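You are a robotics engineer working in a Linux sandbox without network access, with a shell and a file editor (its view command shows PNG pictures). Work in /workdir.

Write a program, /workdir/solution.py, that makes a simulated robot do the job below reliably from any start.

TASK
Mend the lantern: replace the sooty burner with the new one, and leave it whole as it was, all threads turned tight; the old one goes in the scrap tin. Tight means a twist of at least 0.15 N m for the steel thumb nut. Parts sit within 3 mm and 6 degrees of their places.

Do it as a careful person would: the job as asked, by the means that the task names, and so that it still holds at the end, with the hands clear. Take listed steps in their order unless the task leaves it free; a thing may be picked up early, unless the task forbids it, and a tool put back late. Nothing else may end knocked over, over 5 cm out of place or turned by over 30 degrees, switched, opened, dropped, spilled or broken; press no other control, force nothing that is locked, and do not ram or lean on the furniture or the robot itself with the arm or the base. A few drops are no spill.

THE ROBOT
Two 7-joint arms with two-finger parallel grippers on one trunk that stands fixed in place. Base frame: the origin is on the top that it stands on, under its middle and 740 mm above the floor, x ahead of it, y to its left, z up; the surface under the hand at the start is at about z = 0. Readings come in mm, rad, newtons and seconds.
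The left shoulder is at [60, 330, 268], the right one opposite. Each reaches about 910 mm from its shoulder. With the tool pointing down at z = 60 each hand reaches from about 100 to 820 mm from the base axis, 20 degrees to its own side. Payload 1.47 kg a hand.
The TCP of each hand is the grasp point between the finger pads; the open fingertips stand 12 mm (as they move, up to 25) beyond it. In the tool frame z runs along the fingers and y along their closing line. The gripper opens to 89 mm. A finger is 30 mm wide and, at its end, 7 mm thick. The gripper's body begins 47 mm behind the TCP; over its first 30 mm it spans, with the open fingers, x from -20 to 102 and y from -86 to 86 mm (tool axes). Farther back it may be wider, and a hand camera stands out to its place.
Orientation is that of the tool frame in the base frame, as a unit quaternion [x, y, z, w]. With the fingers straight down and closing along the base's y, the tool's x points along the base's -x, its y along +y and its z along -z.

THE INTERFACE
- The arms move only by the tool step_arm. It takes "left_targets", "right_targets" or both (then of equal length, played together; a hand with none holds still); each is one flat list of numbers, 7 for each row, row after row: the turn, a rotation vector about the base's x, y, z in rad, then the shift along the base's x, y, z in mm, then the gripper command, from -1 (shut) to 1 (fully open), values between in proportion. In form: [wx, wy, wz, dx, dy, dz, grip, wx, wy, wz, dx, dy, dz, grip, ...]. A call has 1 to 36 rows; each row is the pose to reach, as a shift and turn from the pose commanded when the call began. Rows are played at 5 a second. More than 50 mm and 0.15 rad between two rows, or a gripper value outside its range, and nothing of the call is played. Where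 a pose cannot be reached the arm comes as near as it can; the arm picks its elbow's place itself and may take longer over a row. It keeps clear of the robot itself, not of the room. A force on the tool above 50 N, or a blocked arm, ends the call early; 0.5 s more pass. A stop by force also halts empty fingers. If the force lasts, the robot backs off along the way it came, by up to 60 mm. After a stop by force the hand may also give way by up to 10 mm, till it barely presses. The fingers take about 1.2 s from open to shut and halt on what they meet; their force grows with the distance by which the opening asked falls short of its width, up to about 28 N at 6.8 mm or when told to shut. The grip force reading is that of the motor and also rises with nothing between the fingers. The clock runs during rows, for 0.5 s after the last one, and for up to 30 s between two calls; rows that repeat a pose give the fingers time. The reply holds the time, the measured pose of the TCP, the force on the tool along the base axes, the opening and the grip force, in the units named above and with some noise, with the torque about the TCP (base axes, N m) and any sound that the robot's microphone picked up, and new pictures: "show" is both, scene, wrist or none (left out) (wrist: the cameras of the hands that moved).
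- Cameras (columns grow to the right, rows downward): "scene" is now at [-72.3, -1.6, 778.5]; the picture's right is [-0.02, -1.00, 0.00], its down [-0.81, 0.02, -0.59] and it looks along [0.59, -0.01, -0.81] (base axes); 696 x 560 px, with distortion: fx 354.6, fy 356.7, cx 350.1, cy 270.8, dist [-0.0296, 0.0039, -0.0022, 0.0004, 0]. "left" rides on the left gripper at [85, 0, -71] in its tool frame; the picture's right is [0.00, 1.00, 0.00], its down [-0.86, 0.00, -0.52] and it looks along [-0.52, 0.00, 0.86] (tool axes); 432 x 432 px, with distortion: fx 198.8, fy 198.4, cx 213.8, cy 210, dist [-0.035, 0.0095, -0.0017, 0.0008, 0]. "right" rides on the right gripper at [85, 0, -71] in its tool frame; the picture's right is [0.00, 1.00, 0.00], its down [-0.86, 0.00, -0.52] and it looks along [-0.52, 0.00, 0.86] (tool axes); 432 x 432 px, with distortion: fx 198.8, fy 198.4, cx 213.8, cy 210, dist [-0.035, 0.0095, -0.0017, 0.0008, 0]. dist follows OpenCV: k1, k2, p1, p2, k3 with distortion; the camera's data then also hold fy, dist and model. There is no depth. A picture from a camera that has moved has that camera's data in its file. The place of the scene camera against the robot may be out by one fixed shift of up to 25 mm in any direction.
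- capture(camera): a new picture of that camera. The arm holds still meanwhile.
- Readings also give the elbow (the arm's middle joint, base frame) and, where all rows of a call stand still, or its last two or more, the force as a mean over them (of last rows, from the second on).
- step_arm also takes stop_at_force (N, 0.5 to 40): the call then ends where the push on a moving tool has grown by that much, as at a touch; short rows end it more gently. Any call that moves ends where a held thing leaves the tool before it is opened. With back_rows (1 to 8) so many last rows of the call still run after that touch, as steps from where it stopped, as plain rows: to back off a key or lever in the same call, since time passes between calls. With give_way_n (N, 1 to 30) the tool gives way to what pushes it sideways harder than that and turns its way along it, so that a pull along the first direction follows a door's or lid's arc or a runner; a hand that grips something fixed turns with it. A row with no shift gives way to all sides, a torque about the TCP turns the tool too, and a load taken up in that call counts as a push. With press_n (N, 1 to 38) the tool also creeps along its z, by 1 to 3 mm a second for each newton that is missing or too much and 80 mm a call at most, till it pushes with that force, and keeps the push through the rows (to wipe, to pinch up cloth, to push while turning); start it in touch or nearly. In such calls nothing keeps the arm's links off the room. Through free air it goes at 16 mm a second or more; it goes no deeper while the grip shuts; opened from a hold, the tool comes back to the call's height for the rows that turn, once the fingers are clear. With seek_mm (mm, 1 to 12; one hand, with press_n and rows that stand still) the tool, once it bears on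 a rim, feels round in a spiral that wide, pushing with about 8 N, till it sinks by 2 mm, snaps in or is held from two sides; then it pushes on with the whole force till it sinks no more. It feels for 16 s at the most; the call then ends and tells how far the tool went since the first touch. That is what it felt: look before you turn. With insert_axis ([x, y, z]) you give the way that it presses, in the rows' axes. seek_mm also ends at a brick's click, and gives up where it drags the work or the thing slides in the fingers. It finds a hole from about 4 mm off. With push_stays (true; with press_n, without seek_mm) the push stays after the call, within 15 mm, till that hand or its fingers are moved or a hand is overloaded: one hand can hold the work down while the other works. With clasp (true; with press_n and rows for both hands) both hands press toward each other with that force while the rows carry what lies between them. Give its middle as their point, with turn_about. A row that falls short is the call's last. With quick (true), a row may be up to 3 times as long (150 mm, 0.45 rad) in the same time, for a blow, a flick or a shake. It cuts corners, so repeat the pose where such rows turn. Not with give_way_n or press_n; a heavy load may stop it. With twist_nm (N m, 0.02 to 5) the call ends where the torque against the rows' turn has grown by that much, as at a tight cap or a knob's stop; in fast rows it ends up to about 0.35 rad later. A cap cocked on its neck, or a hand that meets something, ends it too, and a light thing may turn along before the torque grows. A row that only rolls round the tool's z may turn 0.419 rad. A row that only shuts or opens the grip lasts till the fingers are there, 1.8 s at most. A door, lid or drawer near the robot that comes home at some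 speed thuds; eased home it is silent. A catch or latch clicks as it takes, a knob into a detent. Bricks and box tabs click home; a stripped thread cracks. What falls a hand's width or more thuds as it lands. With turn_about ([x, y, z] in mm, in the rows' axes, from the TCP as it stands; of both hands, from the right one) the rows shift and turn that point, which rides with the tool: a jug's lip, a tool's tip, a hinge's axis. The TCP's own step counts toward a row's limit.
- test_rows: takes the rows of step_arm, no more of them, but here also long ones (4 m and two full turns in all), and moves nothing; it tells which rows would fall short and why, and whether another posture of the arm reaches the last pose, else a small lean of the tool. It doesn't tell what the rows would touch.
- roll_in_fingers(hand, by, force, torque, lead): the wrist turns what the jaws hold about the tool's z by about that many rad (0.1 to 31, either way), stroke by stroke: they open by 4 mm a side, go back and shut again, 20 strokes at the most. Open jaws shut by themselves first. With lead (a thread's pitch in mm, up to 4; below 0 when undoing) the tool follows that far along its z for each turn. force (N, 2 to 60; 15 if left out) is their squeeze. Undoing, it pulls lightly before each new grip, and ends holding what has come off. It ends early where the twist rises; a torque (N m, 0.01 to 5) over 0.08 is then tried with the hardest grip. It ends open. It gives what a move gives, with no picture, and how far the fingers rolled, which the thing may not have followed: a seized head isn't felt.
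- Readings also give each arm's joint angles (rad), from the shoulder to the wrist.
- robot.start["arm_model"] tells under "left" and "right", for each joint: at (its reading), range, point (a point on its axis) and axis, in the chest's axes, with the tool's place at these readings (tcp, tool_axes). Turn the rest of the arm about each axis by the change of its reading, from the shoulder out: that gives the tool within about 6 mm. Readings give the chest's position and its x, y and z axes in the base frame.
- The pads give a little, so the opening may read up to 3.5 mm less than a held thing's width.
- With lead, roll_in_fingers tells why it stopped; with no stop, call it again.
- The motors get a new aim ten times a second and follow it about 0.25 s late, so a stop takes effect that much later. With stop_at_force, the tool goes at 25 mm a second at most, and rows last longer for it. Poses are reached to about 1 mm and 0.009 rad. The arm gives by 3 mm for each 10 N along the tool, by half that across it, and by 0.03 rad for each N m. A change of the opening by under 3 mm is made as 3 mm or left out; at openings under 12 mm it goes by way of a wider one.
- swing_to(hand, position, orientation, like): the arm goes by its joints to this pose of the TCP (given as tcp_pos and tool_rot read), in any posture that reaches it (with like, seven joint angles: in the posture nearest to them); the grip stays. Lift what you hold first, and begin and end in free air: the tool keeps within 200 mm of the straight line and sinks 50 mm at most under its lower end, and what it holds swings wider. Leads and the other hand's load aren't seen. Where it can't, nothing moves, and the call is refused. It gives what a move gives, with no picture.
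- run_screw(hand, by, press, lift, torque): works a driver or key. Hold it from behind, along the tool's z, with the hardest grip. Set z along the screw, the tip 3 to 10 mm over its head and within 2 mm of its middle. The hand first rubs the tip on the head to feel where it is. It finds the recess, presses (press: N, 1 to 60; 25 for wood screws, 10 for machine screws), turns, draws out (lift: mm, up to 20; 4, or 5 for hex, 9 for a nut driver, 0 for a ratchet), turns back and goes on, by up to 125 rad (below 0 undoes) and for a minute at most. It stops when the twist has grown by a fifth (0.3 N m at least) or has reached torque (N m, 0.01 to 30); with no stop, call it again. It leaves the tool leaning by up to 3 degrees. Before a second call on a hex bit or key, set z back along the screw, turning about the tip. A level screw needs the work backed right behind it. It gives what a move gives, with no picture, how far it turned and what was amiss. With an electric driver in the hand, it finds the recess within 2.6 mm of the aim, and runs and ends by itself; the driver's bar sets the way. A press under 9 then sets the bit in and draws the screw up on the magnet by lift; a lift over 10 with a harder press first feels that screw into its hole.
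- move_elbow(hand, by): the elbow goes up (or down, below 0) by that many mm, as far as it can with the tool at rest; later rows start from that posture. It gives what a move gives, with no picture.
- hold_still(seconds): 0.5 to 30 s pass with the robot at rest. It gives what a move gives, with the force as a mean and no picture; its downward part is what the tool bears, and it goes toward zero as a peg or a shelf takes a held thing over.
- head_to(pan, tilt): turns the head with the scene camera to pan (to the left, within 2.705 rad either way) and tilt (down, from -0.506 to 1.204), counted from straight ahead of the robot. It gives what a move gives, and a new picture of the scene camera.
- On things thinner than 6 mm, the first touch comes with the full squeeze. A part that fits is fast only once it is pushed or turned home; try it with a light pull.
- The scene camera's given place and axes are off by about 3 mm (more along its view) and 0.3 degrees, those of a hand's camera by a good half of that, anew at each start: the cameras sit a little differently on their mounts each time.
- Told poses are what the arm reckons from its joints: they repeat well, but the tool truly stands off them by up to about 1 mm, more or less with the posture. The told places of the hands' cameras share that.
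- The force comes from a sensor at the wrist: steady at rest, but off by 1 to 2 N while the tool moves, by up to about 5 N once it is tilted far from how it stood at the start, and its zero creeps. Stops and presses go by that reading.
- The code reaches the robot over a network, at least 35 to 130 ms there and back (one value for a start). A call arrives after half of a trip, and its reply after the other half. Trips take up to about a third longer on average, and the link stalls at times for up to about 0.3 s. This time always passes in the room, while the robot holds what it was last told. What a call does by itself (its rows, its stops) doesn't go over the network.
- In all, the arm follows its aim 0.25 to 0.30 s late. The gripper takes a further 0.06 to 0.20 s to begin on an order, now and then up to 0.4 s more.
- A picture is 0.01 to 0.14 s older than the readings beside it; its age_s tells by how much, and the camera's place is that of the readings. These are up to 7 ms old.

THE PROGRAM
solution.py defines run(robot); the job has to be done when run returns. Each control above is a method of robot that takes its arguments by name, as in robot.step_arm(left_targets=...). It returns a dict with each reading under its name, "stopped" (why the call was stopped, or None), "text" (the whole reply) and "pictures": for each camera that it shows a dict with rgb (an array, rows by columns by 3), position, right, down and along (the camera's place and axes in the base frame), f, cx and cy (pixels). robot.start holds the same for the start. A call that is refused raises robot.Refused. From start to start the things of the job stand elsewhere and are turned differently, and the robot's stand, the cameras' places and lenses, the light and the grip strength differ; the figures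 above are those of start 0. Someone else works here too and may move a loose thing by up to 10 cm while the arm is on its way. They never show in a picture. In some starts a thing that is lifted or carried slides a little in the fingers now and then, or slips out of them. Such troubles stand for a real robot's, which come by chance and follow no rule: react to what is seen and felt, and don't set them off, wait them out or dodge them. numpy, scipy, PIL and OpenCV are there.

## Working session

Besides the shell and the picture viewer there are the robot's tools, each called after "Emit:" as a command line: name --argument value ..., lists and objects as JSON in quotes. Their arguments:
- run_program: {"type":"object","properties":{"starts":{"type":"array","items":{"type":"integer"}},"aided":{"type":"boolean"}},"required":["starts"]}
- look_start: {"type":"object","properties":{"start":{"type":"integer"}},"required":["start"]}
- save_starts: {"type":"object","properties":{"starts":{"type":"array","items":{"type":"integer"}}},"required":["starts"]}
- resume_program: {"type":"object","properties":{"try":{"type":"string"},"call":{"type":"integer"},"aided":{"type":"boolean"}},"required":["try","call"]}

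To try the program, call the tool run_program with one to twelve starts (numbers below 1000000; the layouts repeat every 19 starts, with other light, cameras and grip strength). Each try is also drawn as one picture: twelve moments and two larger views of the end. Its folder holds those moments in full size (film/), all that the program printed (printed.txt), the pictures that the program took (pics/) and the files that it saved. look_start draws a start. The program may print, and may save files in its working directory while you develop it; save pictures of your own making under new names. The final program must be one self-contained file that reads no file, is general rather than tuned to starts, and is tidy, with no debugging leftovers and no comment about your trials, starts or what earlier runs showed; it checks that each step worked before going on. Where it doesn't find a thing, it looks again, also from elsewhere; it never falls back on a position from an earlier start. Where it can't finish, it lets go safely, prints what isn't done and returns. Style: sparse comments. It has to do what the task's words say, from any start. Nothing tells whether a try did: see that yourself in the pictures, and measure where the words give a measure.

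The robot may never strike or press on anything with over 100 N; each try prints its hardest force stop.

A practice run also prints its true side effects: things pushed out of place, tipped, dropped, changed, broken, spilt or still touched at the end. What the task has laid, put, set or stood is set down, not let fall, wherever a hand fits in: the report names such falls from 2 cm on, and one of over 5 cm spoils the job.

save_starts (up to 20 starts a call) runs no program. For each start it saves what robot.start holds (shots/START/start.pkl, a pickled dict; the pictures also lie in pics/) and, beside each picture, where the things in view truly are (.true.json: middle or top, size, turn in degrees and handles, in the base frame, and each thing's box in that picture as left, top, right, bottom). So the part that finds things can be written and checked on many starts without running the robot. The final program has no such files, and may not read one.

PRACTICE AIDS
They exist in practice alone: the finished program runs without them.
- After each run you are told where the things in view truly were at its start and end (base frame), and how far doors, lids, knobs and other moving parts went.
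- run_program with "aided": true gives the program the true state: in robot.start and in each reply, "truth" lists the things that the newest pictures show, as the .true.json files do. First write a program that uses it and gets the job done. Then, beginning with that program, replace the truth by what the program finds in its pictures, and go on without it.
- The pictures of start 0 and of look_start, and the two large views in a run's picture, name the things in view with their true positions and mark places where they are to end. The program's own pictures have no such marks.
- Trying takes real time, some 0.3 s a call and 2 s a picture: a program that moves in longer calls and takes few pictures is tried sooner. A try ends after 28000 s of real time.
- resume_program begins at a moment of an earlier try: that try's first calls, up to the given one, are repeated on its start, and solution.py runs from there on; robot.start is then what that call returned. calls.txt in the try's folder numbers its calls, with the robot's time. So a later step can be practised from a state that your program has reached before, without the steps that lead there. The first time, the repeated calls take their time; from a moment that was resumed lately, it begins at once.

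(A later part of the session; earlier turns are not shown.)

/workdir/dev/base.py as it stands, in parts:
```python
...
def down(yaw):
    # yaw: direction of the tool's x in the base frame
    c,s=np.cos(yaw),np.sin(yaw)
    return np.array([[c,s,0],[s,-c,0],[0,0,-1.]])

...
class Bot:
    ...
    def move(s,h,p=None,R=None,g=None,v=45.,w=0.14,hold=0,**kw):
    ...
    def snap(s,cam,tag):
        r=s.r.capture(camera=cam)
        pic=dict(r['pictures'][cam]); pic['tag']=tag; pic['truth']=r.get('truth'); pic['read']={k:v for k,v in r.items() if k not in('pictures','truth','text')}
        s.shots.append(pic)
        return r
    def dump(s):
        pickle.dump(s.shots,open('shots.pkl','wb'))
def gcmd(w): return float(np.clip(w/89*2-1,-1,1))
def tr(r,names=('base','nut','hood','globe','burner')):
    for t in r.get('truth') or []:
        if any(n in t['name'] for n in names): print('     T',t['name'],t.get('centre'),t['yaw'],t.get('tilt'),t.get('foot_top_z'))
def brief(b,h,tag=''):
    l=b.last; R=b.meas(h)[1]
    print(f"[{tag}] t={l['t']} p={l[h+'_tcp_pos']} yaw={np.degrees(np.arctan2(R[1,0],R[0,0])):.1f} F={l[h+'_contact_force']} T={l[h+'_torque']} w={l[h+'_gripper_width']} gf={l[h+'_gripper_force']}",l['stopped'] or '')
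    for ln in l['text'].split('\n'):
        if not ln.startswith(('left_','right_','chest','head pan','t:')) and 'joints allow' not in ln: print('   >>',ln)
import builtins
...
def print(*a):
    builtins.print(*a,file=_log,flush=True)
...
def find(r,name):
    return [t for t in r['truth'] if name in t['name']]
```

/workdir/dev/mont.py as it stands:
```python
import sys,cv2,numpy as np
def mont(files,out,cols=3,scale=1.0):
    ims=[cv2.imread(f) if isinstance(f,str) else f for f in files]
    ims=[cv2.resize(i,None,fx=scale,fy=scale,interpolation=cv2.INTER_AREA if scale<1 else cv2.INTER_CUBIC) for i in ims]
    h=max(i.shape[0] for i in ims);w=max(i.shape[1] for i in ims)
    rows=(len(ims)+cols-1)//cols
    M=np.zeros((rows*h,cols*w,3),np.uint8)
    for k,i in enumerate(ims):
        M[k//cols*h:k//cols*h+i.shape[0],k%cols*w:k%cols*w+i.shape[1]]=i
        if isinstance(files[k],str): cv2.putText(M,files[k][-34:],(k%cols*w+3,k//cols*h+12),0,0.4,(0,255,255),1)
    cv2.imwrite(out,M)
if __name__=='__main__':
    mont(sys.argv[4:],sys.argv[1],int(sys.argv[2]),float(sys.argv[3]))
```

Emit:
run_program --starts '[17,16,14]' --aided true

```text
start 17: the program ran to its end; ended at 46 s after 33 calls; force stops 0; side effects: none; picture: runs/007_start17/film.png
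truly, at the start (base frame, mm): lantern base middle [506.0, -82.0, 84.0], turned 179.0 degrees; new burner middle [489.0, 98.0, 21.0], turned -136.0 degrees; lantern globe middle [506.0, -82.0, 100.0], turned 179.0 degrees; lantern hood middle [506.0, -82.0, 178.0], turned 179.0 degrees; steel thumb nut middle [558.0, -83.0, 163.0], turned 179.0 degrees; steel thumb nut middle [454.0, -81.0, 163.0], turned 179.0 degrees; sooty burner middle [506.0, -75.0, 57.0], turned 179.0 degrees; lan scrap top [300.0, 37.0, 4.0], turned -158.0 degrees; scrap tin middle [300.0, 37.0, 14.0], turned -158.0 degrees
truly, at the end (base frame, mm): lantern base middle [506.0, -82.0, 84.0], turned 179.0 degrees; new burner middle [489.0, 98.0, 21.0], turned -136.0 degrees; lantern globe middle [506.0, -82.0, 100.0], turned 179.0 degrees; lantern hood middle [506.0, -82.0, 178.0], turned 179.0 degrees; steel thumb nut middle [558.0, -83.0, 163.0], turned 179.0 degrees; steel thumb nut middle [454.0, -81.0, 163.0], turned 177.0 degrees; sooty burner middle [506.0, -75.0, 57.0], turned 179.0 degrees; lan scrap top [300.0, 37.0, 4.0], turned -158.0 degrees; scrap tin middle [300.0, 37.0, 14.0], turned -158.0 degrees; lantern leaflet middle [894.0, -155.0, 133.0], turned -170.0 degrees

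start 16: the program ran to its end; ended at 45 s after 33 calls; force stops 0; side effects: none; picture: runs/007_start16/film.png
truly, at the start (base frame, mm): lantern base middle [595.0, 88.0, 84.0], turned 173.0 degrees; new burner middle [389.0, 55.0, 21.0], turned -162.0 degrees; lantern globe middle [595.0, 88.0, 100.0], turned 173.0 degrees; lantern hood middle [595.0, 88.0, 178.0], turned 173.0 degrees; steel thumb nut middle [647.0, 82.0, 163.0], turned 173.0 degrees; steel thumb nut middle [543.0, 94.0, 163.0], turned 173.0 degrees; sooty burner middle [596.0, 94.0, 57.0], turned 173.0 degrees; lan scrap top [359.0, -103.0, 4.0], turned -172.0 degrees; scrap tin middle [359.0, -103.0, 14.0], turned -172.0 degrees
truly, at the end (base frame, mm): lantern base middle [595.0, 87.0, 84.0], turned 172.0 degrees; new burner middle [389.0, 55.0, 21.0], turned -162.0 degrees; lantern globe middle [595.0, 87.0, 100.0], turned 172.0 degrees; lantern hood middle [595.0, 87.0, 178.0], turned 172.0 degrees; steel thumb nut middle [646.0, 79.0, 163.0], turned 172.0 degrees; steel thumb nut middle [543.0, 94.0, 163.0], turned 171.0 degrees; sooty burner middle [595.0, 93.0, 57.0], turned 172.0 degrees; lan scrap top [359.0, -103.0, 4.0], turned -172.0 degrees; scrap tin middle [359.0, -103.0, 14.0], turned -172.0 degrees; lantern leaflet middle [747.0, -240.0, 133.0], turned 165.0 degrees

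start 14: the program ran to its end; ended at 45 s after 33 calls; force stops 0; side effects: none; picture: runs/007_start14/film.png
truly, at the start (base frame, mm): lantern base middle [600.0, -11.0, 84.0], turned -166.0 degrees; new burner middle [400.0, 50.0, 21.0], turned 64.0 degrees; lantern globe middle [600.0, -11.0, 100.0], turned -166.0 degrees; lantern hood middle [600.0, -11.0, 178.0], turned -166.0 degrees; steel thumb nut middle [650.0, 2.0, 163.0], turned -166.0 degrees; steel thumb nut middle [550.0, -24.0, 163.0], turned -166.0 degrees; sooty burner middle [599.0, -5.0, 57.0], turned -166.0 degrees; lan scrap top [392.0, -108.0, 4.0], turned -177.0 degrees; scrap tin middle [392.0, -108.0, 14.0], turned -177.0 degrees
truly, at the end (base frame, mm): lantern base middle [601.0, -11.0, 84.0], turned -167.0 degrees; new burner middle [400.0, 50.0, 21.0], turned 64.0 degrees; lantern globe middle [601.0, -11.0, 100.0], turned -167.0 degrees; lantern hood middle [601.0, -11.0, 178.0], turned -167.0 degrees; steel thumb nut middle [651.0, 1.0, 163.0], turned -167.0 degrees; steel thumb nut middle [550.0, -23.0, 163.0], turned -168.0 degrees; sooty burner middle [599.0, -5.0, 57.0], turned -167.0 degrees; lan scrap top [392.0, -108.0, 4.0], turned -177.0 degrees; scrap tin middle [392.0, -108.0, 14.0], turned -177.0 degrees; lantern leaflet middle [849.0, -231.0, 133.0], turned -176.0 degrees
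```

```bash
cd /workdir; cat runs/007*/log.txt | grep -vE '^(left|chest|head)' | cut -c1-150; for r in 008 009; do echo; grep -E '^\[(8|16|25|lifted)\]|base|^[0-9]|^\[-?[0-9.]+,' runs/$r*/log.txt | cut -c1-150; done
```

```text
1798723433.2756283
[] t=5.5 p=[550.1, -23.3, 279.9] yaw=100.6 F=[0.2, -0.4, -0.5] T=[0.08, 0.03, 0.01] w=38.4 gf=0.1 q=[0.347, 0.368, 0.267, 1.424, -0.094, 1.365, -1.136
[] t=8.6 p=[550.4, -24.1, 240.4] yaw=14.8 F=[0.0, -0.1, -0.4] T=[0.03, 0.0, 0.0] w=38.4 gf=0.1 q=[0.49, 0.363, 0.084, 1.534, -0.03, 1.246, 0.319] stop
[] t=11.8 p=[549.9, -24.1, 186.0] yaw=14.8 F=[0.2, -0.2, -0.3] T=[0.03, 0.02, 0.0] w=38.4 gf=0.2 
[shut] t=13.9 p=[549.8, -23.8, 186.2] yaw=14.8 F=[-0.4, 0.6, -0.1] T=[0.04, 0.01, 0.01] w=24.0 gf=28.2 
[1] t=15.1 p=[549.8, -23.8, 186.2] yaw=14.1 F=[0.0, -0.3, -0.4] T=[0.12, 0.03, 0.13] w=24.0 gf=28.3 
[2] t=16.2 p=[549.8, -23.8, 186.2] yaw=12.7 F=[-0.1, 0.2, -0.5] T=[0.02, -0.01, 0.13] w=24.0 gf=27.4 
[3] t=17.4 p=[549.8, -23.8, 186.2] yaw=11.9 F=[0.0, 0.0, -0.5] T=[0.09, -0.01, 0.1] w=24.0 gf=28.2 
[4] t=18.6 p=[549.8, -23.8, 186.2] yaw=10.9 F=[0.0, -0.4, -0.3] T=[0.11, 0.0, 0.12] w=24.0 gf=28.4 
     T lantern base [600.0, -11.0, 84.0] -166.0 0 [0.0, 167.0]
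     T steel thumb nut [650.0, 2.0, 163.0] -166.0 0 [156.0, 171.0]
     T steel thumb nut [550.0, -24.0, 163.0] -166.0 0 [156.0, 171.0]
[6] t=20.1 p=[549.9, -23.8, 186.2] yaw=8.9 F=[-0.2, -0.4, -0.3] T=[-0.01, -0.02, 0.11] w=24.0 gf=28.0 
[8] t=21.4 p=[549.9, -23.8, 186.1] yaw=6.8 F=[-0.1, -0.4, -0.4] T=[0.08, -0.01, 0.13] w=23.6 gf=27.5 
     T lantern base [600.0, -11.0, 84.0] -166.0 0 [0.0, 167.0]
     T steel thumb nut [650.0, 2.0, 163.0] -166.0 0 [156.0, 171.0]
     T steel thumb nut [550.0, -24.0, 163.0] -167.0 0 [156.0, 171.0]
[12] t=23.1 p=[549.9, -23.8, 186.1] yaw=2.7 F=[0.1, -0.3, -0.2] T=[-0.04, 0.02, 0.04] w=23.6 gf=28.1 
[16] t=24.7 p=[549.9, -23.9, 186.1] yaw=-1.6 F=[-0.3, -0.1, -0.3] T=[-0.02, -0.04, 0.01] w=23.2 gf=28.1 
     T lantern base [600.0, -11.0, 84.0] -166.0 0 [0.0, 167.0]
     T steel thumb nut [650.0, 2.0, 163.0] -166.0 0 [156.0, 171.0]
     T steel thumb nut [550.0, -24.0, 163.0] -167.0 0 [156.0, 171.0]
[20] t=26.3 p=[550.0, -24.0, 186.1] yaw=-5.4 F=[0.0, -0.2, -0.2] T=[-0.02, 0.02, -0.05] w=22.8 gf=28.1 
[25] t=27.9 p=[550.0, -23.0, 186.1] yaw=-10.0 F=[0.8, 2.2, -0.6] T=[0.01, -0.05, 0.15] w=22.0 gf=27.9 
     T lantern base [600.0, -11.0, 84.0] -166.0 0 [0.0, 167.0]
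     T steel thumb nut [651.0, 1.0, 163.0] -166.0 0 [156.0, 171.0]
     T steel thumb nut [549.0, -23.0, 164.0] -168.0 0 [156.0, 171.0]
t: 29.5
right_tcp_pos: [550.0, -23.0, 186.1]
right_tool_rot: [0.996, -0.088, 0.0, -0.001]
right_contact_force: [0.7, 2.2, -0.5]
right_mean force: [0.73, 2.37, -0.5]
right_torque: [0.04, -0.03, 0.1]
right_gripper_width: 22.0
right_gripper_force: 27.9
right_joint angles: [0.539, 0.394, 0.024, 1.644, -0.009, 1.101, 0.742]
right_elbow: [197.9, -246.0, 518.0]
[open] t=31.3 p=[550.0, -23.7, 185.9] yaw=-10.6 F=[-0.3, -0.2, -0.3] T=[0.03, -0.04, 0.0] w=33.5 gf=0.0 
[] t=36.0 p=[599.5, -10.7, 216.8] yaw=12.7 F=[-0.2, -0.4, -0.5] T=[0.05, -0.03, 0.0] w=20.4 gf=0.0 
[-0.12, -0.2, -0.68]
[shut] t=38.0 p=[599.5, -11.0, 216.7] yaw=13.3 F=[-0.3, -1.2, -0.3] T=[0.0, -0.03, 0.02] w=4.0 gf=26.3 
[lifted] t=40.6 p=[600.3, -11.2, 221.4] yaw=13.2 F=[0.0, 0.0, -10.0] T=[0.0, 0.0, -0.01] w=4.0 gf=26.1 
[-0.08, -0.07, -10.07]
     T lantern base [600.0, -11.0, 88.0] -167.0 0 [5.0, 172.0]
[] t=43.2 p=[600.7, -11.1, 216.9] yaw=13.2 F=[2.1, 0.2, -1.7] T=[0.0, 0.02, 0.0] w=4.0 gf=25.9 
[open] t=45.0 p=[599.7, -11.1, 216.7] yaw=13.2 F=[0.0, -0.2, -0.6] T=[0.02, 0.0, 0.0] w=34.0 gf=0.1 
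80.56099152565002
1798723433.2270048
[] t=4.7 p=[543.2, 93.6, 279.8] yaw=-92.4 F=[0.0, 0.1, -0.5] T=[-0.01, 0.0, 0.0] w=38.4 gf=0.1 q=[0.698, 0.218, -0.276, 1.628, 0.059, 1.309, -1.199] s
[] t=7.9 p=[543.2, 93.7, 239.7] yaw=-6.7 F=[0.2, 0.0, -0.1] T=[0.0, 0.03, 0.0] w=38.4 gf=0.1 q=[0.852, 0.243, -0.447, 1.73, 0.113, 1.197, 0.26] stop=N
[] t=11.1 p=[543.0, 93.6, 186.0] yaw=-6.7 F=[0.2, -0.1, 0.1] T=[0.01, 0.03, 0.0] w=38.4 gf=0.0 
   >> hardest press of base, trunk or arm so far: 45 N
   >> stops so far: 1
[shut] t=13.2 p=[542.9, 93.6, 186.1] yaw=-6.7 F=[0.0, -0.2, 0.3] T=[-0.02, 0.02, -0.01] w=23.9 gf=27.7 
   >> hardest press of base, trunk or arm so far: 45 N
   >> stops so far: 1
[1] t=14.4 p=[543.0, 93.7, 186.1] yaw=-7.5 F=[0.0, 0.0, 0.1] T=[-0.05, 0.01, 0.19] w=23.9 gf=28.2 
   >> hardest press of base, trunk or arm so far: 45 N
   >> stops so far: 1
[2] t=15.5 p=[543.0, 93.7, 186.1] yaw=-8.3 F=[-0.2, 0.2, 0.1] T=[-0.01, -0.02, 0.13] w=23.9 gf=28.1 
   >> hardest press of base, trunk or arm so far: 45 N
   >> stops so far: 1
[3] t=16.8 p=[543.0, 93.7, 186.1] yaw=-9.4 F=[-0.1, -0.2, 0.3] T=[0.08, -0.01, 0.14] w=23.9 gf=28.2 
   >> hardest press of base, trunk or arm so far: 45 N
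   >> stops so far: 1
[4] t=18.0 p=[543.1, 93.7, 186.1] yaw=-10.3 F=[-0.1, 0.3, 0.2] T=[0.04, 0.01, 0.12] w=23.9 gf=27.8 
   >> hardest press of base, trunk or arm so far: 45 N
   >> stops so far: 1
     T lantern base [595.0, 88.0, 84.0] 173.0 0 [0.0, 167.0]
     T steel thumb nut [647.0, 82.0, 163.0] 173.0 0 [156.0, 171.0]
     T steel thumb nut [543.0, 94.0, 163.0] 173.0 0 [156.0, 171.0]
[6] t=19.5 p=[543.0, 93.7, 186.1] yaw=-12.3 F=[0.1, 0.1, -0.1] T=[-0.07, 0.03, 0.12] w=23.9 gf=27.8 
   >> hardest press of base, trunk or arm so far: 45 N
   >> stops so far: 1
[8] t=20.9 p=[543.1, 93.7, 186.1] yaw=-14.5 F=[0.0, 0.3, -0.2] T=[0.05, 0.0, 0.08] w=23.7 gf=27.8 
   >> hardest press of base, trunk or arm so far: 45 N
   >> stops so far: 1
     T lantern base [595.0, 88.0, 84.0] 173.0 0 [0.0, 167.0]
     T steel thumb nut [647.0, 82.0, 163.0] 173.0 0 [156.0, 171.0]
     T steel thumb nut [543.0, 94.0, 163.0] 172.0 0 [156.0, 171.0]
[12] t=22.5 p=[543.2, 93.7, 186.0] yaw=-18.4 F=[0.0, -0.7, 0.2] T=[0.04, -0.01, 0.02] w=23.7 gf=27.1 
   >> hardest press of base, trunk or arm so far: 45 N
   >> stops so far: 1
[16] t=24.1 p=[543.2, 93.7, 186.0] yaw=-22.8 F=[-0.2, -0.2, 0.5] T=[0.11, -0.01, -0.03] w=23.2 gf=27.9 
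   >> hardest press of base, trunk or arm so far: 45 N
   >> stops so far: 1
     T lantern base [595.0, 88.0, 84.0] 173.0 0 [0.0, 167.0]
     T steel thumb nut [647.0, 82.0, 163.0] 173.0 0 [156.0, 171.0]
     T steel thumb nut [543.0, 94.0, 163.0] 172.0 0 [156.0, 171.0]
[20] t=25.8 p=[543.1, 93.7, 186.0] yaw=-27.0 F=[0.2, 0.2, -0.1] T=[0.01, 0.0, -0.04] w=22.3 gf=27.9 
   >> hardest press of base, trunk or arm so far: 45 N
   >> stops so far: 1
[25] t=27.4 p=[543.3, 94.4, 185.6] yaw=-31.3 F=[0.2, 2.4, 0.1] T=[-0.05, -0.02, 0.12] w=22.1 gf=27.7 
   >> hardest press of base, trunk or arm so far: 45 N
   >> stops so far: 1
     T lantern base [595.0, 88.0, 84.0] 172.0 0 [0.0, 167.0]
     T steel thumb nut [646.0, 80.0, 163.0] 172.0 0 [156.0, 171.0]
     T steel thumb nut [543.0, 95.0, 164.0] 171.0 0 [156.0, 171.0]
t: 29.0
right_tcp_pos: [376.7, -95.4, 398.5]
right_tool_rot: [-0.004, 1.0, -0.001, 0.0]
right_contact_force: [-0.1, -0.2, 0.0]
right_mean force: [-0.02, -0.25, -0.01]
right_torque: [0.03, -0.01, 0.0]
right_gripper_width: 88.8
right_gripper_force: 0.0
right_joint angles: [0.764, -0.257, -0.105, 1.817, -0.028, 1.581, -2.485]
right_elbow: [46.0, -351.0, 564.8]
hardest press of base, trunk or arm so far: 45 N
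stops so far: 1
[open] t=30.8 p=[543.1, 93.4, 185.6] yaw=-31.5 F=[0.0, 0.1, -0.1] T=[-0.02, 0.0, -0.01] w=33.6 gf=0.1 
   >> hardest press of base, trunk or arm so far: 45 N
   >> stops so far: 1
[] t=35.5 p=[594.8, 86.6, 217.1] yaw=-8.1 F=[0.1, -0.1, -0.2] T=[0.01, 0.01, 0.0] w=20.5 gf=0.0 
   >> hardest press of base, trunk or arm so far: 45 N
   >> stops so far: 1
[0.22, -0.06, -0.39]
[shut] t=37.4 p=[594.8, 87.3, 216.9] yaw=-7.9 F=[0.2, 1.8, -0.1] T=[0.05, -0.05, 0.06] w=3.9 gf=26.1 
   >> hardest press of base, trunk or arm so far: 45 N
   >> stops so far: 1
[lifted] t=40.0 p=[595.4, 86.7, 224.4] yaw=-8.1 F=[0.2, 0.1, -9.7] T=[-0.01, 0.03, 0.0] w=3.9 gf=25.3 
   >> hardest press of base, trunk or arm so far: 45 N
   >> stops so far: 1
[0.07, -0.01, -9.72]
     T lantern base [595.0, 87.0, 91.0] 172.0 0 [8.0, 175.0]
[] t=42.7 p=[594.8, 86.4, 216.8] yaw=-8.1 F=[0.2, -0.2, -8.6] T=[-0.01, 0.0, 0.0] w=3.9 gf=26.1 
   >> hardest press of base, trunk or arm so far: 45 N
   >> stops so far: 1
[open] t=44.5 p=[594.8, 86.4, 216.6] yaw=-8.1 F=[0.1, 0.1, 0.0] T=[-0.01, 0.01, 0.0] w=34.0 gf=0.1 
   >> hardest press of base, trunk or arm so far: 45 N
   >> stops so far: 1
75.78578543663025
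1798723432.344373
[] t=5.8 p=[453.9, -80.0, 280.0] yaw=85.1 F=[-0.5, 0.1, 0.4] T=[0.01, -0.09, 0.0] w=37.6 gf=0.0 q=[0.096, -0.045, 0.461, 1.936, 0.017, 1.244, -0.932] 
[] t=8.9 p=[454.7, -80.9, 240.4] yaw=-0.8 F=[0.0, -0.4, 0.1] T=[0.07, 0.01, 0.01] w=37.6 gf=0.0 q=[0.087, -0.017, 0.473, 2.023, 0.01, 1.136, 0.569] st
[] t=12.1 p=[453.9, -80.4, 185.9] yaw=-0.8 F=[0.2, -0.3, 0.1] T=[0.04, 0.04, 0.01] w=37.6 gf=0.1 
[shut] t=14.2 p=[453.9, -80.5, 186.0] yaw=-0.8 F=[-0.1, -0.2, 0.3] T=[-0.01, 0.0, 0.01] w=24.1 gf=27.8 
[1] t=15.3 p=[453.9, -80.4, 186.0] yaw=-1.6 F=[0.1, -0.2, 0.2] T=[0.04, -0.01, 0.14] w=24.1 gf=28.1 
[2] t=16.5 p=[453.9, -80.4, 186.0] yaw=-2.7 F=[0.0, -0.1, 0.1] T=[0.04, -0.03, 0.16] w=24.1 gf=28.3 
[3] t=17.8 p=[453.9, -80.4, 186.0] yaw=-3.6 F=[-0.3, -0.1, 0.4] T=[-0.06, -0.03, 0.15] w=24.1 gf=27.7 
[4] t=18.9 p=[453.8, -80.4, 186.0] yaw=-4.9 F=[0.1, -0.3, 0.3] T=[0.06, 0.02, 0.1] w=24.1 gf=27.9 
     T lantern base [506.0, -82.0, 84.0] 179.0 0 [0.0, 167.0]
     T steel thumb nut [558.0, -83.0, 163.0] 179.0 0 [156.0, 171.0]
     T steel thumb nut [454.0, -80.0, 163.0] 178.0 0 [156.0, 171.0]
[6] t=20.4 p=[453.8, -80.4, 186.0] yaw=-6.7 F=[0.3, 0.1, 0.2] T=[0.05, 0.03, 0.04] w=24.1 gf=27.9 
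[8] t=21.8 p=[453.8, -80.3, 186.0] yaw=-8.8 F=[-0.1, -0.4, 0.6] T=[-0.02, 0.02, 0.13] w=23.8 gf=28.4 
     T lantern base [506.0, -82.0, 84.0] 179.0 0 [0.0, 167.0]
     T steel thumb nut [558.0, -83.0, 163.0] 179.0 0 [156.0, 171.0]
     T steel thumb nut [454.0, -80.0, 163.0] 178.0 0 [156.0, 171.0]
[12] t=23.5 p=[453.7, -80.3, 185.9] yaw=-13.0 F=[0.1, -0.8, 0.5] T=[0.06, 0.0, 0.03] w=23.8 gf=27.8 
[16] t=25.0 p=[453.9, -80.4, 185.9] yaw=-16.9 F=[0.2, 0.0, 0.2] T=[-0.05, 0.02, 0.02] w=23.1 gf=27.2 
     T lantern base [506.0, -82.0, 84.0] 179.0 0 [0.0, 167.0]
     T steel thumb nut [558.0, -83.0, 163.0] 179.0 0 [156.0, 171.0]
     T steel thumb nut [454.0, -80.0, 163.0] 178.0 0 [156.0, 171.0]
[20] t=26.7 p=[453.8, -80.4, 185.9] yaw=-21.3 F=[0.0, 0.3, 0.0] T=[0.02, 0.02, -0.07] w=22.8 gf=28.0 
[25] t=28.3 p=[453.7, -80.2, 185.9] yaw=-25.5 F=[-0.1, 0.3, 0.1] T=[0.04, 0.01, 0.13] w=22.1 gf=27.9 
     T lantern base [506.0, -82.0, 84.0] 179.0 0 [0.0, 167.0]
     T steel thumb nut [558.0, -83.0, 163.0] 179.0 0 [156.0, 171.0]
     T steel thumb nut [454.0, -80.0, 163.0] 177.0 0 [156.0, 171.0]
t: 29.9
right_tcp_pos: [453.7, -80.2, 185.9]
right_tool_rot: [0.975, -0.221, -0.002, 0.0]
right_contact_force: [-0.4, 0.6, 0.4]
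right_mean force: [-0.31, 0.56, 0.1]
right_torque: [0.04, -0.04, 0.09]
right_gripper_width: 22.1
right_gripper_force: 27.9
right_joint angles: [0.108, 0.04, 0.461, 2.126, -0.017, 0.983, 1.026]
right_elbow: [116.0, -301.1, 558.9]
[open] t=31.6 p=[453.9, -80.7, 185.8] yaw=-26.1 F=[-0.4, -0.1, 0.0] T=[0.02, -0.05, 0.0] w=33.7 gf=0.0 
[] t=36.5 p=[505.8, -81.9, 217.0] yaw=-1.1 F=[-0.3, 0.1, -0.1] T=[0.0, -0.04, 0.0] w=19.5 gf=0.0 
[0.01, 0.11, -0.18]
[shut] t=38.5 p=[505.7, -81.8, 216.9] yaw=-1.1 F=[-0.4, 0.7, -0.1] T=[0.03, -0.03, -0.06] w=4.0 gf=26.4 
[lifted] t=41.1 p=[506.5, -81.5, 224.7] yaw=-1.1 F=[-0.3, -0.2, -9.5] T=[0.02, -0.05, 0.0] w=4.0 gf=26.1 
[-0.27, -0.04, -9.57]
     T lantern base [506.0, -81.0, 91.0] 179.0 0 [8.0, 175.0]
[] t=43.7 p=[506.3, -81.6, 217.0] yaw=-1.1 F=[-0.2, 0.1, -9.3] T=[0.02, -0.03, 0.0] w=4.0 gf=26.3 
[open] t=45.7 p=[506.3, -81.5, 216.9] yaw=-1.1 F=[-0.2, -0.1, 0.1] T=[0.01, -0.03, 0.01] w=34.0 gf=0.1 
76.8620457649231

grep: runs/008*/log.txt: No such file or directory
grep: runs/009*/log.txt: No such file or directory
```

```bash
cd /workdir; python3 - <<'E'
s=open('dev/base.py').read()
s=s.replace("and 'joints allow' not in ln:","and 'joints allow' not in ln and 'so far' not in ln:")
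open('dev/base.py','w').write(s)
E
cat > dev/e7.py <<'E'
def run(robot):
    b=Bot(robot)
    base=find(robot.start,'base')[0]; L=np.array(base['centre'])*[1,1,0]
    N=min([np.array(t['centre'])*[1,1,0] for t in find(robot.start,'nut')],key=lambda p:p[0])
    h='right' if L[1]<0 else 'left'; o='left' if h=='right' else 'right'; sg=1 if h=='left' else -1
    yaw=np.arctan2(*(L-N)[1::-1])+np.radians(22.5)
    try:
        b.move(o,[450,-sg*300,400])
        b.move(h,N+[0,0,280],down(yaw-sg*1.5),g=gcmd(32))
        b.move(h,N+[0,0,240],down(yaw),hold=2)
        b.move(h,N+[0,0,186],v=15,hold=2,stop_at_force=5); brief(b,h)
        b.move(h,g=-1,hold=3); brief(b,h,'shut')
        for a in (2,4,6,10,15):
            b.move(h,R=down(yaw-np.radians(a)),w=0.03,hold=2); brief(b,h,a)
            if a in (6,15): tr(b.snap(h,'turned'),('base','nut'))
        T=[robot.hold_still(seconds=0.5)[h+'_torque'][2] for i in range(8)]; print(T)
        b.move(h,g=gcmd(32),hold=3); brief(b,h,'open')
        T=[robot.hold_still(seconds=0.5)[h+'_torque'][2] for i in range(8)]; print(T)
    finally:
        b.dump()
E
cat dev/base.py dev/e7.py > solution.py; python3 dev/mont.py dev/a.png 2 0.8 $(ls runs/007_start16/film/*.png | sed -n '1p;4p')
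```

```text
(no output)
```

Emit:
run_program --starts '[17,36]' --aided true

```text
start 17: the program ran to its end; ended at 39 s after 29 calls; force stops 0; side effects: none; picture: runs/008_start17/film.png
truly, at the start (base frame, mm): lantern base middle [506.0, -82.0, 84.0], turned 179.0 degrees; new burner middle [489.0, 98.0, 21.0], turned -136.0 degrees; lantern globe middle [506.0, -82.0, 100.0], turned 179.0 degrees; lantern hood middle [506.0, -82.0, 178.0], turned 179.0 degrees; steel thumb nut middle [558.0, -83.0, 163.0], turned 179.0 degrees; steel thumb nut middle [454.0, -81.0, 163.0], turned 179.0 degrees; sooty burner middle [506.0, -75.0, 57.0], turned 179.0 degrees; lan scrap top [300.0, 37.0, 4.0], turned -158.0 degrees; scrap tin middle [300.0, 37.0, 14.0], turned -158.0 degrees
truly, at the end (base frame, mm): lantern base middle [506.0, -91.0, 84.0], turned 168.0 degrees; new burner middle [489.0, 98.0, 21.0], turned -136.0 degrees; lantern globe middle [506.0, -91.0, 100.0], turned 169.0 degrees; lantern hood middle [506.0, -91.0, 178.0], turned 168.0 degrees; steel thumb nut middle [557.0, -101.0, 163.0], turned 168.0 degrees; steel thumb nut middle [455.0, -81.0, 163.0], turned 165.0 degrees; sooty burner middle [507.0, -85.0, 57.0], turned 168.0 degrees; lan scrap top [300.0, 37.0, 4.0], turned -158.0 degrees; scrap tin middle [300.0, 37.0, 14.0], turned -158.0 degrees

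start 36: the program ran to its end; ended at 40 s after 29 calls; force stops 0; side effects: none; picture: runs/008_start36/film.png
truly, at the start (base frame, mm): lantern base middle [506.0, -82.0, 84.0], turned 179.0 degrees; new burner middle [489.0, 98.0, 21.0], turned -136.0 degrees; lantern globe middle [506.0, -82.0, 100.0], turned 179.0 degrees; lantern hood middle [506.0, -82.0, 178.0], turned 179.0 degrees; steel thumb nut middle [558.0, -83.0, 163.0], turned 179.0 degrees; steel thumb nut middle [454.0, -81.0, 163.0], turned 179.0 degrees; sooty burner middle [506.0, -75.0, 57.0], turned 179.0 degrees; lan scrap top [300.0, 37.0, 4.0], turned -158.0 degrees; scrap tin middle [300.0, 37.0, 14.0], turned -158.0 degrees
truly, at the end (base frame, mm): lantern base middle [506.0, -90.0, 84.0], turned 169.0 degrees; new burner middle [489.0, 98.0, 21.0], turned -136.0 degrees; lantern globe middle [506.0, -90.0, 100.0], turned 169.0 degrees; lantern hood middle [506.0, -90.0, 178.0], turned 169.0 degrees; steel thumb nut middle [557.0, -100.0, 163.0], turned 169.0 degrees; steel thumb nut middle [455.0, -80.0, 163.0], turned 165.0 degrees; sooty burner middle [507.0, -84.0, 57.0], turned 169.0 degrees; lan scrap top [300.0, 37.0, 4.0], turned -158.0 degrees; scrap tin middle [300.0, 37.0, 14.0], turned -158.0 degrees
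```

```bash
cd /workdir; cat runs/008*/log.txt | grep -v 'nut \[55' | cut -c1-130
```

```text
[] t=10.7 p=[453.9, -80.6, 185.9] yaw=21.6 F=[-0.2, -0.1, -0.2] T=[0.01, -0.03, 0.0] w=32.0 gf=0.1 
[shut] t=12.4 p=[453.8, -80.5, 186.0] yaw=21.6 F=[-0.5, 0.6, 0.5] T=[-0.04, -0.04, 0.01] w=22.1 gf=28.0 
[2] t=13.8 p=[453.8, -80.5, 186.0] yaw=19.9 F=[0.0, -0.2, 0.2] T=[0.06, 0.01, 0.15] w=22.1 gf=27.4 
[4] t=15.2 p=[453.9, -80.1, 186.0] yaw=17.8 F=[0.4, 0.6, 0.2] T=[0.01, 0.01, 0.17] w=22.1 gf=27.9 
[6] t=16.6 p=[454.3, -80.1, 186.0] yaw=15.9 F=[1.6, 2.3, 0.2] T=[-0.01, 0.01, 0.11] w=22.4 gf=27.6 
     T lantern base [506.0, -83.0, 84.0] 177.0 0 [0.0, 167.0]
     T steel thumb nut [454.0, -80.0, 164.0] 174.0 0 [156.0, 171.0]
[10] t=18.3 p=[454.8, -80.5, 186.0] yaw=11.6 F=[0.7, -0.1, 0.1] T=[-0.04, -0.01, 0.14] w=22.4 gf=27.9 
[15] t=19.8 p=[454.8, -80.5, 186.0] yaw=6.5 F=[2.6, 0.2, -0.1] T=[0.0, -0.02, 0.1] w=22.4 gf=27.9 
     T lantern base [506.0, -91.0, 84.0] 169.0 0 [0.0, 167.0]
     T steel thumb nut [455.0, -81.0, 163.0] 165.0 0 [156.0, 171.0]
[0.08, 0.08, 0.07, 0.01, 0.02, 0.02, 0.03, 0.02]
[open] t=30.1 p=[454.7, -80.5, 185.9] yaw=6.5 F=[-0.1, -0.1, 0.1] T=[0.01, -0.02, 0.0] w=32.3 gf=0.1 
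[0.0, 0.0, 0.0, 0.0, 0.0, 0.0, 0.0, 0.0]
[] t=11.6 p=[453.7, -80.7, 185.6] yaw=21.7 F=[0.3, 0.0, 0.1] T=[0.01, 0.04, 0.0] w=32.1 gf=0.0 
[shut] t=13.4 p=[453.8, -80.8, 185.8] yaw=21.2 F=[0.6, -0.4, 0.9] T=[-0.04, 0.02, 0.0] w=22.0 gf=27.6 
[2] t=14.8 p=[453.7, -80.6, 185.8] yaw=20.0 F=[-0.1, 0.5, 0.3] T=[-0.03, -0.01, 0.15] w=22.0 gf=28.1 
[4] t=16.3 p=[453.7, -80.5, 185.8] yaw=17.9 F=[0.3, 0.6, 0.4] T=[-0.03, -0.03, 0.16] w=22.0 gf=27.4 
[6] t=17.7 p=[453.9, -80.4, 185.8] yaw=15.7 F=[1.3, 2.4, 0.0] T=[0.01, 0.02, 0.13] w=22.4 gf=27.1 
     T lantern base [506.0, -83.0, 84.0] 176.0 0 [0.0, 167.0]
     T steel thumb nut [454.0, -80.0, 164.0] 174.0 0 [156.0, 171.0]
[10] t=19.4 p=[454.3, -81.2, 185.6] yaw=11.7 F=[1.9, 1.9, 0.0] T=[-0.07, -0.01, 0.13] w=22.4 gf=27.6 
[15] t=21.0 p=[454.4, -81.1, 185.6] yaw=6.9 F=[0.2, -0.2, 0.2] T=[0.02, -0.01, 0.18] w=22.4 gf=27.7 
     T lantern base [506.0, -90.0, 84.0] 169.0 0 [0.0, 167.0]
     T steel thumb nut [455.0, -80.0, 163.0] 166.0 0 [156.0, 171.0]
[0.12, 0.09, 0.08, 0.09, 0.07, 0.06, 0.06, 0.06]
[open] t=31.4 p=[454.3, -81.0, 185.5] yaw=6.8 F=[-0.1, -0.2, 0.1] T=[0.03, -0.01, 0.0] w=32.3 gf=0.0 
[0.01, 0.0, 0.0, -0.01, 0.01, 0.0, 0.0, 0.01]
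```

View /workdir/dev/a.png

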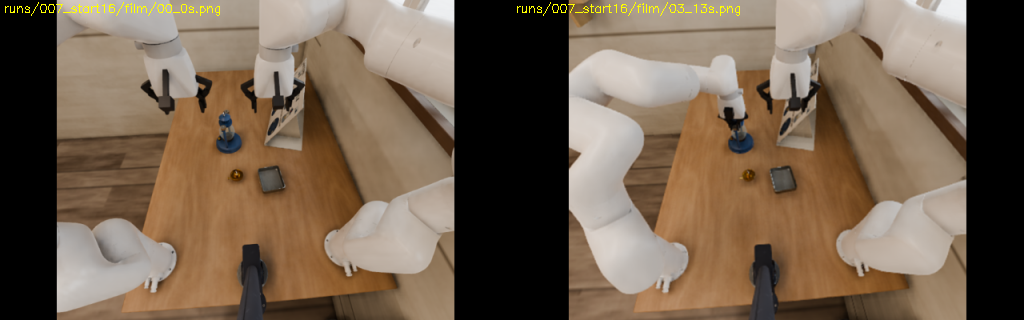

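```bash
cd /workdir; cat > dev/e8.py <<'E'
def run(robot):
    b=Bot(robot)
    base=find(robot.start,'base')[0]; L=np.array(base['centre'])*[1,1,0]
    N=min([np.array(t['centre'])*[1,1,0] for t in find(robot.start,'nut')],key=lambda p:p[0])
    h='right' if L[1]<0 else 'left'; o='left' if h=='right' else 'right'; sg=1 if h=='left' else -1
    yaw=np.arctan2(*(L-N)[1::-1])+np.radians(22.5)
    try:
        b.move(o,[450,-sg*300,400])
        b.move(h,N+[0,0,280],down(yaw-sg*1.5),g=gcmd(32))
        b.move(h,N+[0,0,240],down(yaw),hold=2)
        b.move(h,N+[0,0,188],v=15,hold=2,stop_at_force=5); brief(b,h)
        b.move(h,g=-1,hold=3); brief(b,h,'shut')
        for z in (187,186,185.3):
            b.move(h,N+[0,0,z],hold=2); brief(b,h,'press')
        for a in (2,4,6,8,10,13,16,20):
            b.move(h,R=down(yaw-np.radians(a)),w=0.03); brief(b,h,a)
            if a in (6,10,20): tr(b.snap(h,'turned'),('base','nut'))
        T=[robot.hold_still(seconds=0.5)[h+'_torque'][2] for i in range(4)]; print(T)
        b.move(h,N+[0,0,184.3],hold=2); brief(b,h,'press')
        b.move(h,N+[0,0,183.3],hold=2); brief(b,h,'press')
        b.move(h,N+[0,0,186],hold=2); brief(b,h,'press')
        b.move(h,g=gcmd(32),hold=3); brief(b,h,'open')
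    finally:
        b.dump()
E
cat dev/base.py dev/e8.py > solution.py
```

```text
(no output)
```

Emit:
run_program --starts '[17,14]' --aided true

```text
start 17: the program ran to its end; ended at 34 s after 27 calls; force stops 0; side effects: none; picture: runs/009_start17/film.png
truly, at the start (base frame, mm): lantern base middle [506.0, -82.0, 84.0], turned 179.0 degrees; new burner middle [489.0, 98.0, 21.0], turned -136.0 degrees; lantern globe middle [506.0, -82.0, 100.0], turned 179.0 degrees; lantern hood middle [506.0, -82.0, 178.0], turned 179.0 degrees; steel thumb nut middle [558.0, -83.0, 163.0], turned 179.0 degrees; steel thumb nut middle [454.0, -81.0, 163.0], turned 179.0 degrees; sooty burner middle [506.0, -75.0, 57.0], turned 179.0 degrees; lan scrap top [300.0, 37.0, 4.0], turned -158.0 degrees; scrap tin middle [300.0, 37.0, 14.0], turned -158.0 degrees
truly, at the end (base frame, mm): lantern base middle [506.0, -88.0, 84.0], turned 171.0 degrees; new burner middle [489.0, 98.0, 21.0], turned -136.0 degrees; lantern globe middle [506.0, -88.0, 100.0], turned 171.0 degrees; lantern hood middle [506.0, -88.0, 178.0], turned 171.0 degrees; steel thumb nut middle [557.0, -96.0, 163.0], turned 171.0 degrees; steel thumb nut middle [455.0, -79.0, 163.0], turned 162.0 degrees; sooty burner middle [507.0, -81.0, 57.0], turned 171.0 degrees; lan scrap top [300.0, 37.0, 4.0], turned -158.0 degrees; scrap tin middle [300.0, 37.0, 14.0], turned -158.0 degrees

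start 14: the program ran to its end; ended at 33 s after 27 calls; force stops 0; side effects: none; picture: runs/009_start14/film.png
truly, at the start (base frame, mm): lantern base middle [600.0, -11.0, 84.0], turned -166.0 degrees; new burner middle [400.0, 50.0, 21.0], turned 64.0 degrees; lantern globe middle [600.0, -11.0, 100.0], turned -166.0 degrees; lantern hood middle [600.0, -11.0, 178.0], turned -166.0 degrees; steel thumb nut middle [650.0, 2.0, 163.0], turned -166.0 degrees; steel thumb nut middle [550.0, -24.0, 163.0], turned -166.0 degrees; sooty burner middle [599.0, -5.0, 57.0], turned -166.0 degrees; lan scrap top [392.0, -108.0, 4.0], turned -177.0 degrees; scrap tin middle [392.0, -108.0, 14.0], turned -177.0 degrees
truly, at the end (base frame, mm): lantern base middle [603.0, -20.0, 84.0], turned -176.0 degrees; new burner middle [400.0, 50.0, 21.0], turned 64.0 degrees; lantern globe middle [603.0, -20.0, 100.0], turned -176.0 degrees; lantern hood middle [603.0, -20.0, 178.0], turned -176.0 degrees; steel thumb nut middle [655.0, -16.0, 163.0], turned -176.0 degrees; steel thumb nut middle [551.0, -24.0, 163.0], turned 177.0 degrees; sooty burner middle [602.0, -14.0, 57.0], turned -176.0 degrees; lan scrap top [392.0, -108.0, 4.0], turned -177.0 degrees; scrap tin middle [392.0, -108.0, 14.0], turned -177.0 degrees; lantern leaflet middle [849.0, -231.0, 133.0], turned -176.0 degrees
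```

```bash
cd /workdir; cat runs/009*/log.txt | grep -vE 'nut \[(55[6-9]|65)' | cut -c1-130
```

```text
[] t=10.0 p=[550.1, -24.3, 187.9] yaw=37.3 F=[0.0, -0.1, -0.3] T=[0.01, 0.0, 0.0] w=31.6 gf=0.1 
[shut] t=12.0 p=[549.7, -23.9, 187.9] yaw=37.4 F=[-1.6, 1.2, 0.0] T=[0.04, 0.0, 0.02] w=22.0 gf=27.8 
[press] t=13.2 p=[549.7, -23.9, 187.9] yaw=37.4 F=[-1.3, 0.3, 2.0] T=[0.03, 0.02, 0.03] w=22.0 gf=28.1 
[press] t=14.3 p=[549.8, -23.9, 187.9] yaw=37.4 F=[-1.8, -0.2, 3.7] T=[0.0, 0.05, 0.03] w=22.0 gf=28.1 
[press] t=15.5 p=[549.8, -23.9, 187.9] yaw=37.3 F=[-1.8, -0.2, 3.5] T=[0.01, 0.03, 0.02] w=22.0 gf=28.5 
[2] t=16.5 p=[550.0, -23.5, 187.9] yaw=35.4 F=[-2.4, -0.4, 5.0] T=[-0.05, 0.05, 0.22] w=22.4 gf=27.8 
[4] t=17.5 p=[550.0, -23.5, 187.9] yaw=33.4 F=[-1.5, -0.1, 3.4] T=[-0.04, 0.02, 0.25] w=22.4 gf=28.3 
[6] t=18.5 p=[550.1, -23.5, 187.9] yaw=31.7 F=[-1.5, -0.6, 3.7] T=[0.02, 0.03, 0.26] w=22.4 gf=28.0 
     T lantern base [600.0, -11.0, 84.0] -166.0 0 [0.0, 167.0]
     T steel thumb nut [550.0, -24.0, 163.0] -170.0 0 [156.0, 171.0]
[8] t=19.5 p=[550.1, -23.2, 187.9] yaw=29.5 F=[-1.2, -0.6, 3.4] T=[0.03, 0.03, 0.29] w=22.4 gf=27.8 
[10] t=20.5 p=[550.3, -23.1, 187.9] yaw=27.9 F=[-0.3, 1.1, 3.0] T=[0.0, 0.01, 0.24] w=22.4 gf=27.9 
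     T lantern base [601.0, -11.0, 84.0] -167.0 0 [0.0, 167.0]
     T steel thumb nut [550.0, -23.0, 163.0] -173.0 0 [156.0, 171.0]
[13] t=21.5 p=[551.1, -23.1, 187.9] yaw=24.5 F=[2.0, 2.1, 2.1] T=[-0.04, -0.06, 0.14] w=22.4 gf=27.6 
[16] t=22.5 p=[551.2, -23.4, 187.9] yaw=21.5 F=[0.8, 0.7, 3.3] T=[-0.07, 0.02, 0.27] w=22.4 gf=28.0 
[20] t=23.7 p=[551.2, -23.3, 187.9] yaw=17.6 F=[0.8, 0.4, 3.4] T=[-0.05, -0.01, 0.23] w=22.4 gf=28.2 
     T lantern base [603.0, -20.0, 84.0] -176.0 0 [0.0, 167.0]
     T steel thumb nut [551.0, -24.0, 163.0] 177.0 0 [156.0, 171.0]
[0.13, 0.12, 0.11, 0.1]
[press] t=29.1 p=[551.1, -23.2, 187.8] yaw=17.4 F=[0.1, 0.3, 4.7] T=[-0.08, 0.0, 0.09] w=22.4 gf=28.1 
[press] t=30.3 p=[551.2, -23.2, 187.8] yaw=17.4 F=[-0.5, -0.2, 6.1] T=[-0.08, 0.03, 0.1] w=22.4 gf=27.8 
[press] t=31.5 p=[551.1, -23.2, 187.8] yaw=17.4 F=[1.1, 0.8, 3.2] T=[-0.07, -0.02, 0.09] w=22.4 gf=27.9 
[open] t=33.3 p=[549.8, -24.4, 186.4] yaw=17.1 F=[-0.3, 0.0, -0.5] T=[0.01, -0.04, 0.0] w=31.6 gf=0.1 
[] t=10.7 p=[454.1, -80.3, 188.3] yaw=21.6 F=[-0.2, 0.3, 0.0] T=[-0.04, -0.02, 0.01] w=32.0 gf=0.1 
[shut] t=12.6 p=[454.1, -80.3, 188.4] yaw=21.6 F=[0.1, 0.0, 0.2] T=[-0.02, -0.01, 0.01] w=22.1 gf=28.0 
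[press] t=13.8 p=[454.1, -80.3, 188.4] yaw=21.6 F=[-1.0, -0.5, 2.7] T=[-0.02, -0.04, 0.01] w=22.1 gf=28.0 
[press] t=15.0 p=[454.1, -80.2, 188.4] yaw=21.6 F=[-2.0, -1.1, 4.6] T=[-0.02, -0.01, 0.0] w=22.1 gf=27.6 
[press] t=16.2 p=[454.1, -80.2, 188.4] yaw=21.6 F=[-2.7, -1.5, 6.5] T=[-0.05, 0.05, 0.0] w=22.1 gf=28.3 
[2] t=17.2 p=[454.3, -80.1, 188.4] yaw=20.0 F=[-2.1, -1.9, 6.3] T=[-0.03, 0.09, 0.18] w=22.4 gf=27.9 
[4] t=18.1 p=[454.4, -80.0, 188.3] yaw=18.2 F=[-2.3, -1.7, 6.3] T=[-0.06, 0.05, 0.21] w=22.4 gf=28.6 
[6] t=19.1 p=[454.5, -79.8, 188.3] yaw=16.0 F=[-1.2, -0.2, 5.6] T=[-0.03, 0.09, 0.28] w=22.4 gf=27.9 
     T lantern base [506.0, -82.0, 84.0] 179.0 0 [0.0, 167.0]
     T steel thumb nut [454.0, -80.0, 163.0] 175.0 0 [156.0, 171.0]
[8] t=20.2 p=[454.5, -79.8, 188.3] yaw=14.3 F=[-1.4, -0.2, 5.8] T=[-0.03, 0.05, 0.23] w=22.4 gf=27.6 
[10] t=21.1 p=[454.4, -79.8, 188.2] yaw=12.2 F=[-1.4, -0.1, 5.4] T=[-0.03, 0.04, 0.28] w=22.4 gf=28.2 
     T lantern base [506.0, -82.0, 84.0] 179.0 0 [0.0, 167.0]
     T steel thumb nut [454.0, -80.0, 163.0] 172.0 0 [156.0, 171.0]
[13] t=22.2 p=[455.3, -79.8, 188.2] yaw=9.1 F=[1.0, 0.6, 4.9] T=[-0.04, 0.04, 0.23] w=22.4 gf=28.2 
[16] t=23.2 p=[455.1, -79.7, 188.1] yaw=6.1 F=[0.5, 0.5, 4.8] T=[-0.01, -0.04, 0.22] w=22.4 gf=27.7 
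[20] t=24.3 p=[455.3, -79.6, 188.1] yaw=1.9 F=[0.8, 0.5, 4.5] T=[-0.03, -0.04, 0.23] w=22.4 gf=27.7 
     T lantern base [506.0, -88.0, 84.0] 171.0 0 [0.0, 167.0]
     T steel thumb nut [455.0, -79.0, 163.0] 162.0 0 [156.0, 171.0]
[0.16, 0.13, 0.11, 0.11]
[press] t=29.8 p=[455.3, -79.6, 188.1] yaw=1.7 F=[0.1, 0.4, 6.8] T=[-0.09, 0.07, 0.11] w=22.4 gf=27.7 
[press] t=31.0 p=[455.3, -79.5, 188.1] yaw=1.7 F=[-0.9, 0.0, 8.6] T=[-0.1, 0.08, 0.11] w=22.4 gf=27.9 
[press] t=32.1 p=[455.3, -79.6, 188.1] yaw=1.7 F=[1.4, 1.3, 2.9] T=[-0.02, -0.03, 0.1] w=22.4 gf=27.5 
[open] t=33.7 p=[454.4, -80.8, 186.0] yaw=1.7 F=[-0.1, 0.0, -0.1] T=[0.0, -0.01, 0.0] w=31.7 gf=0.1 
```

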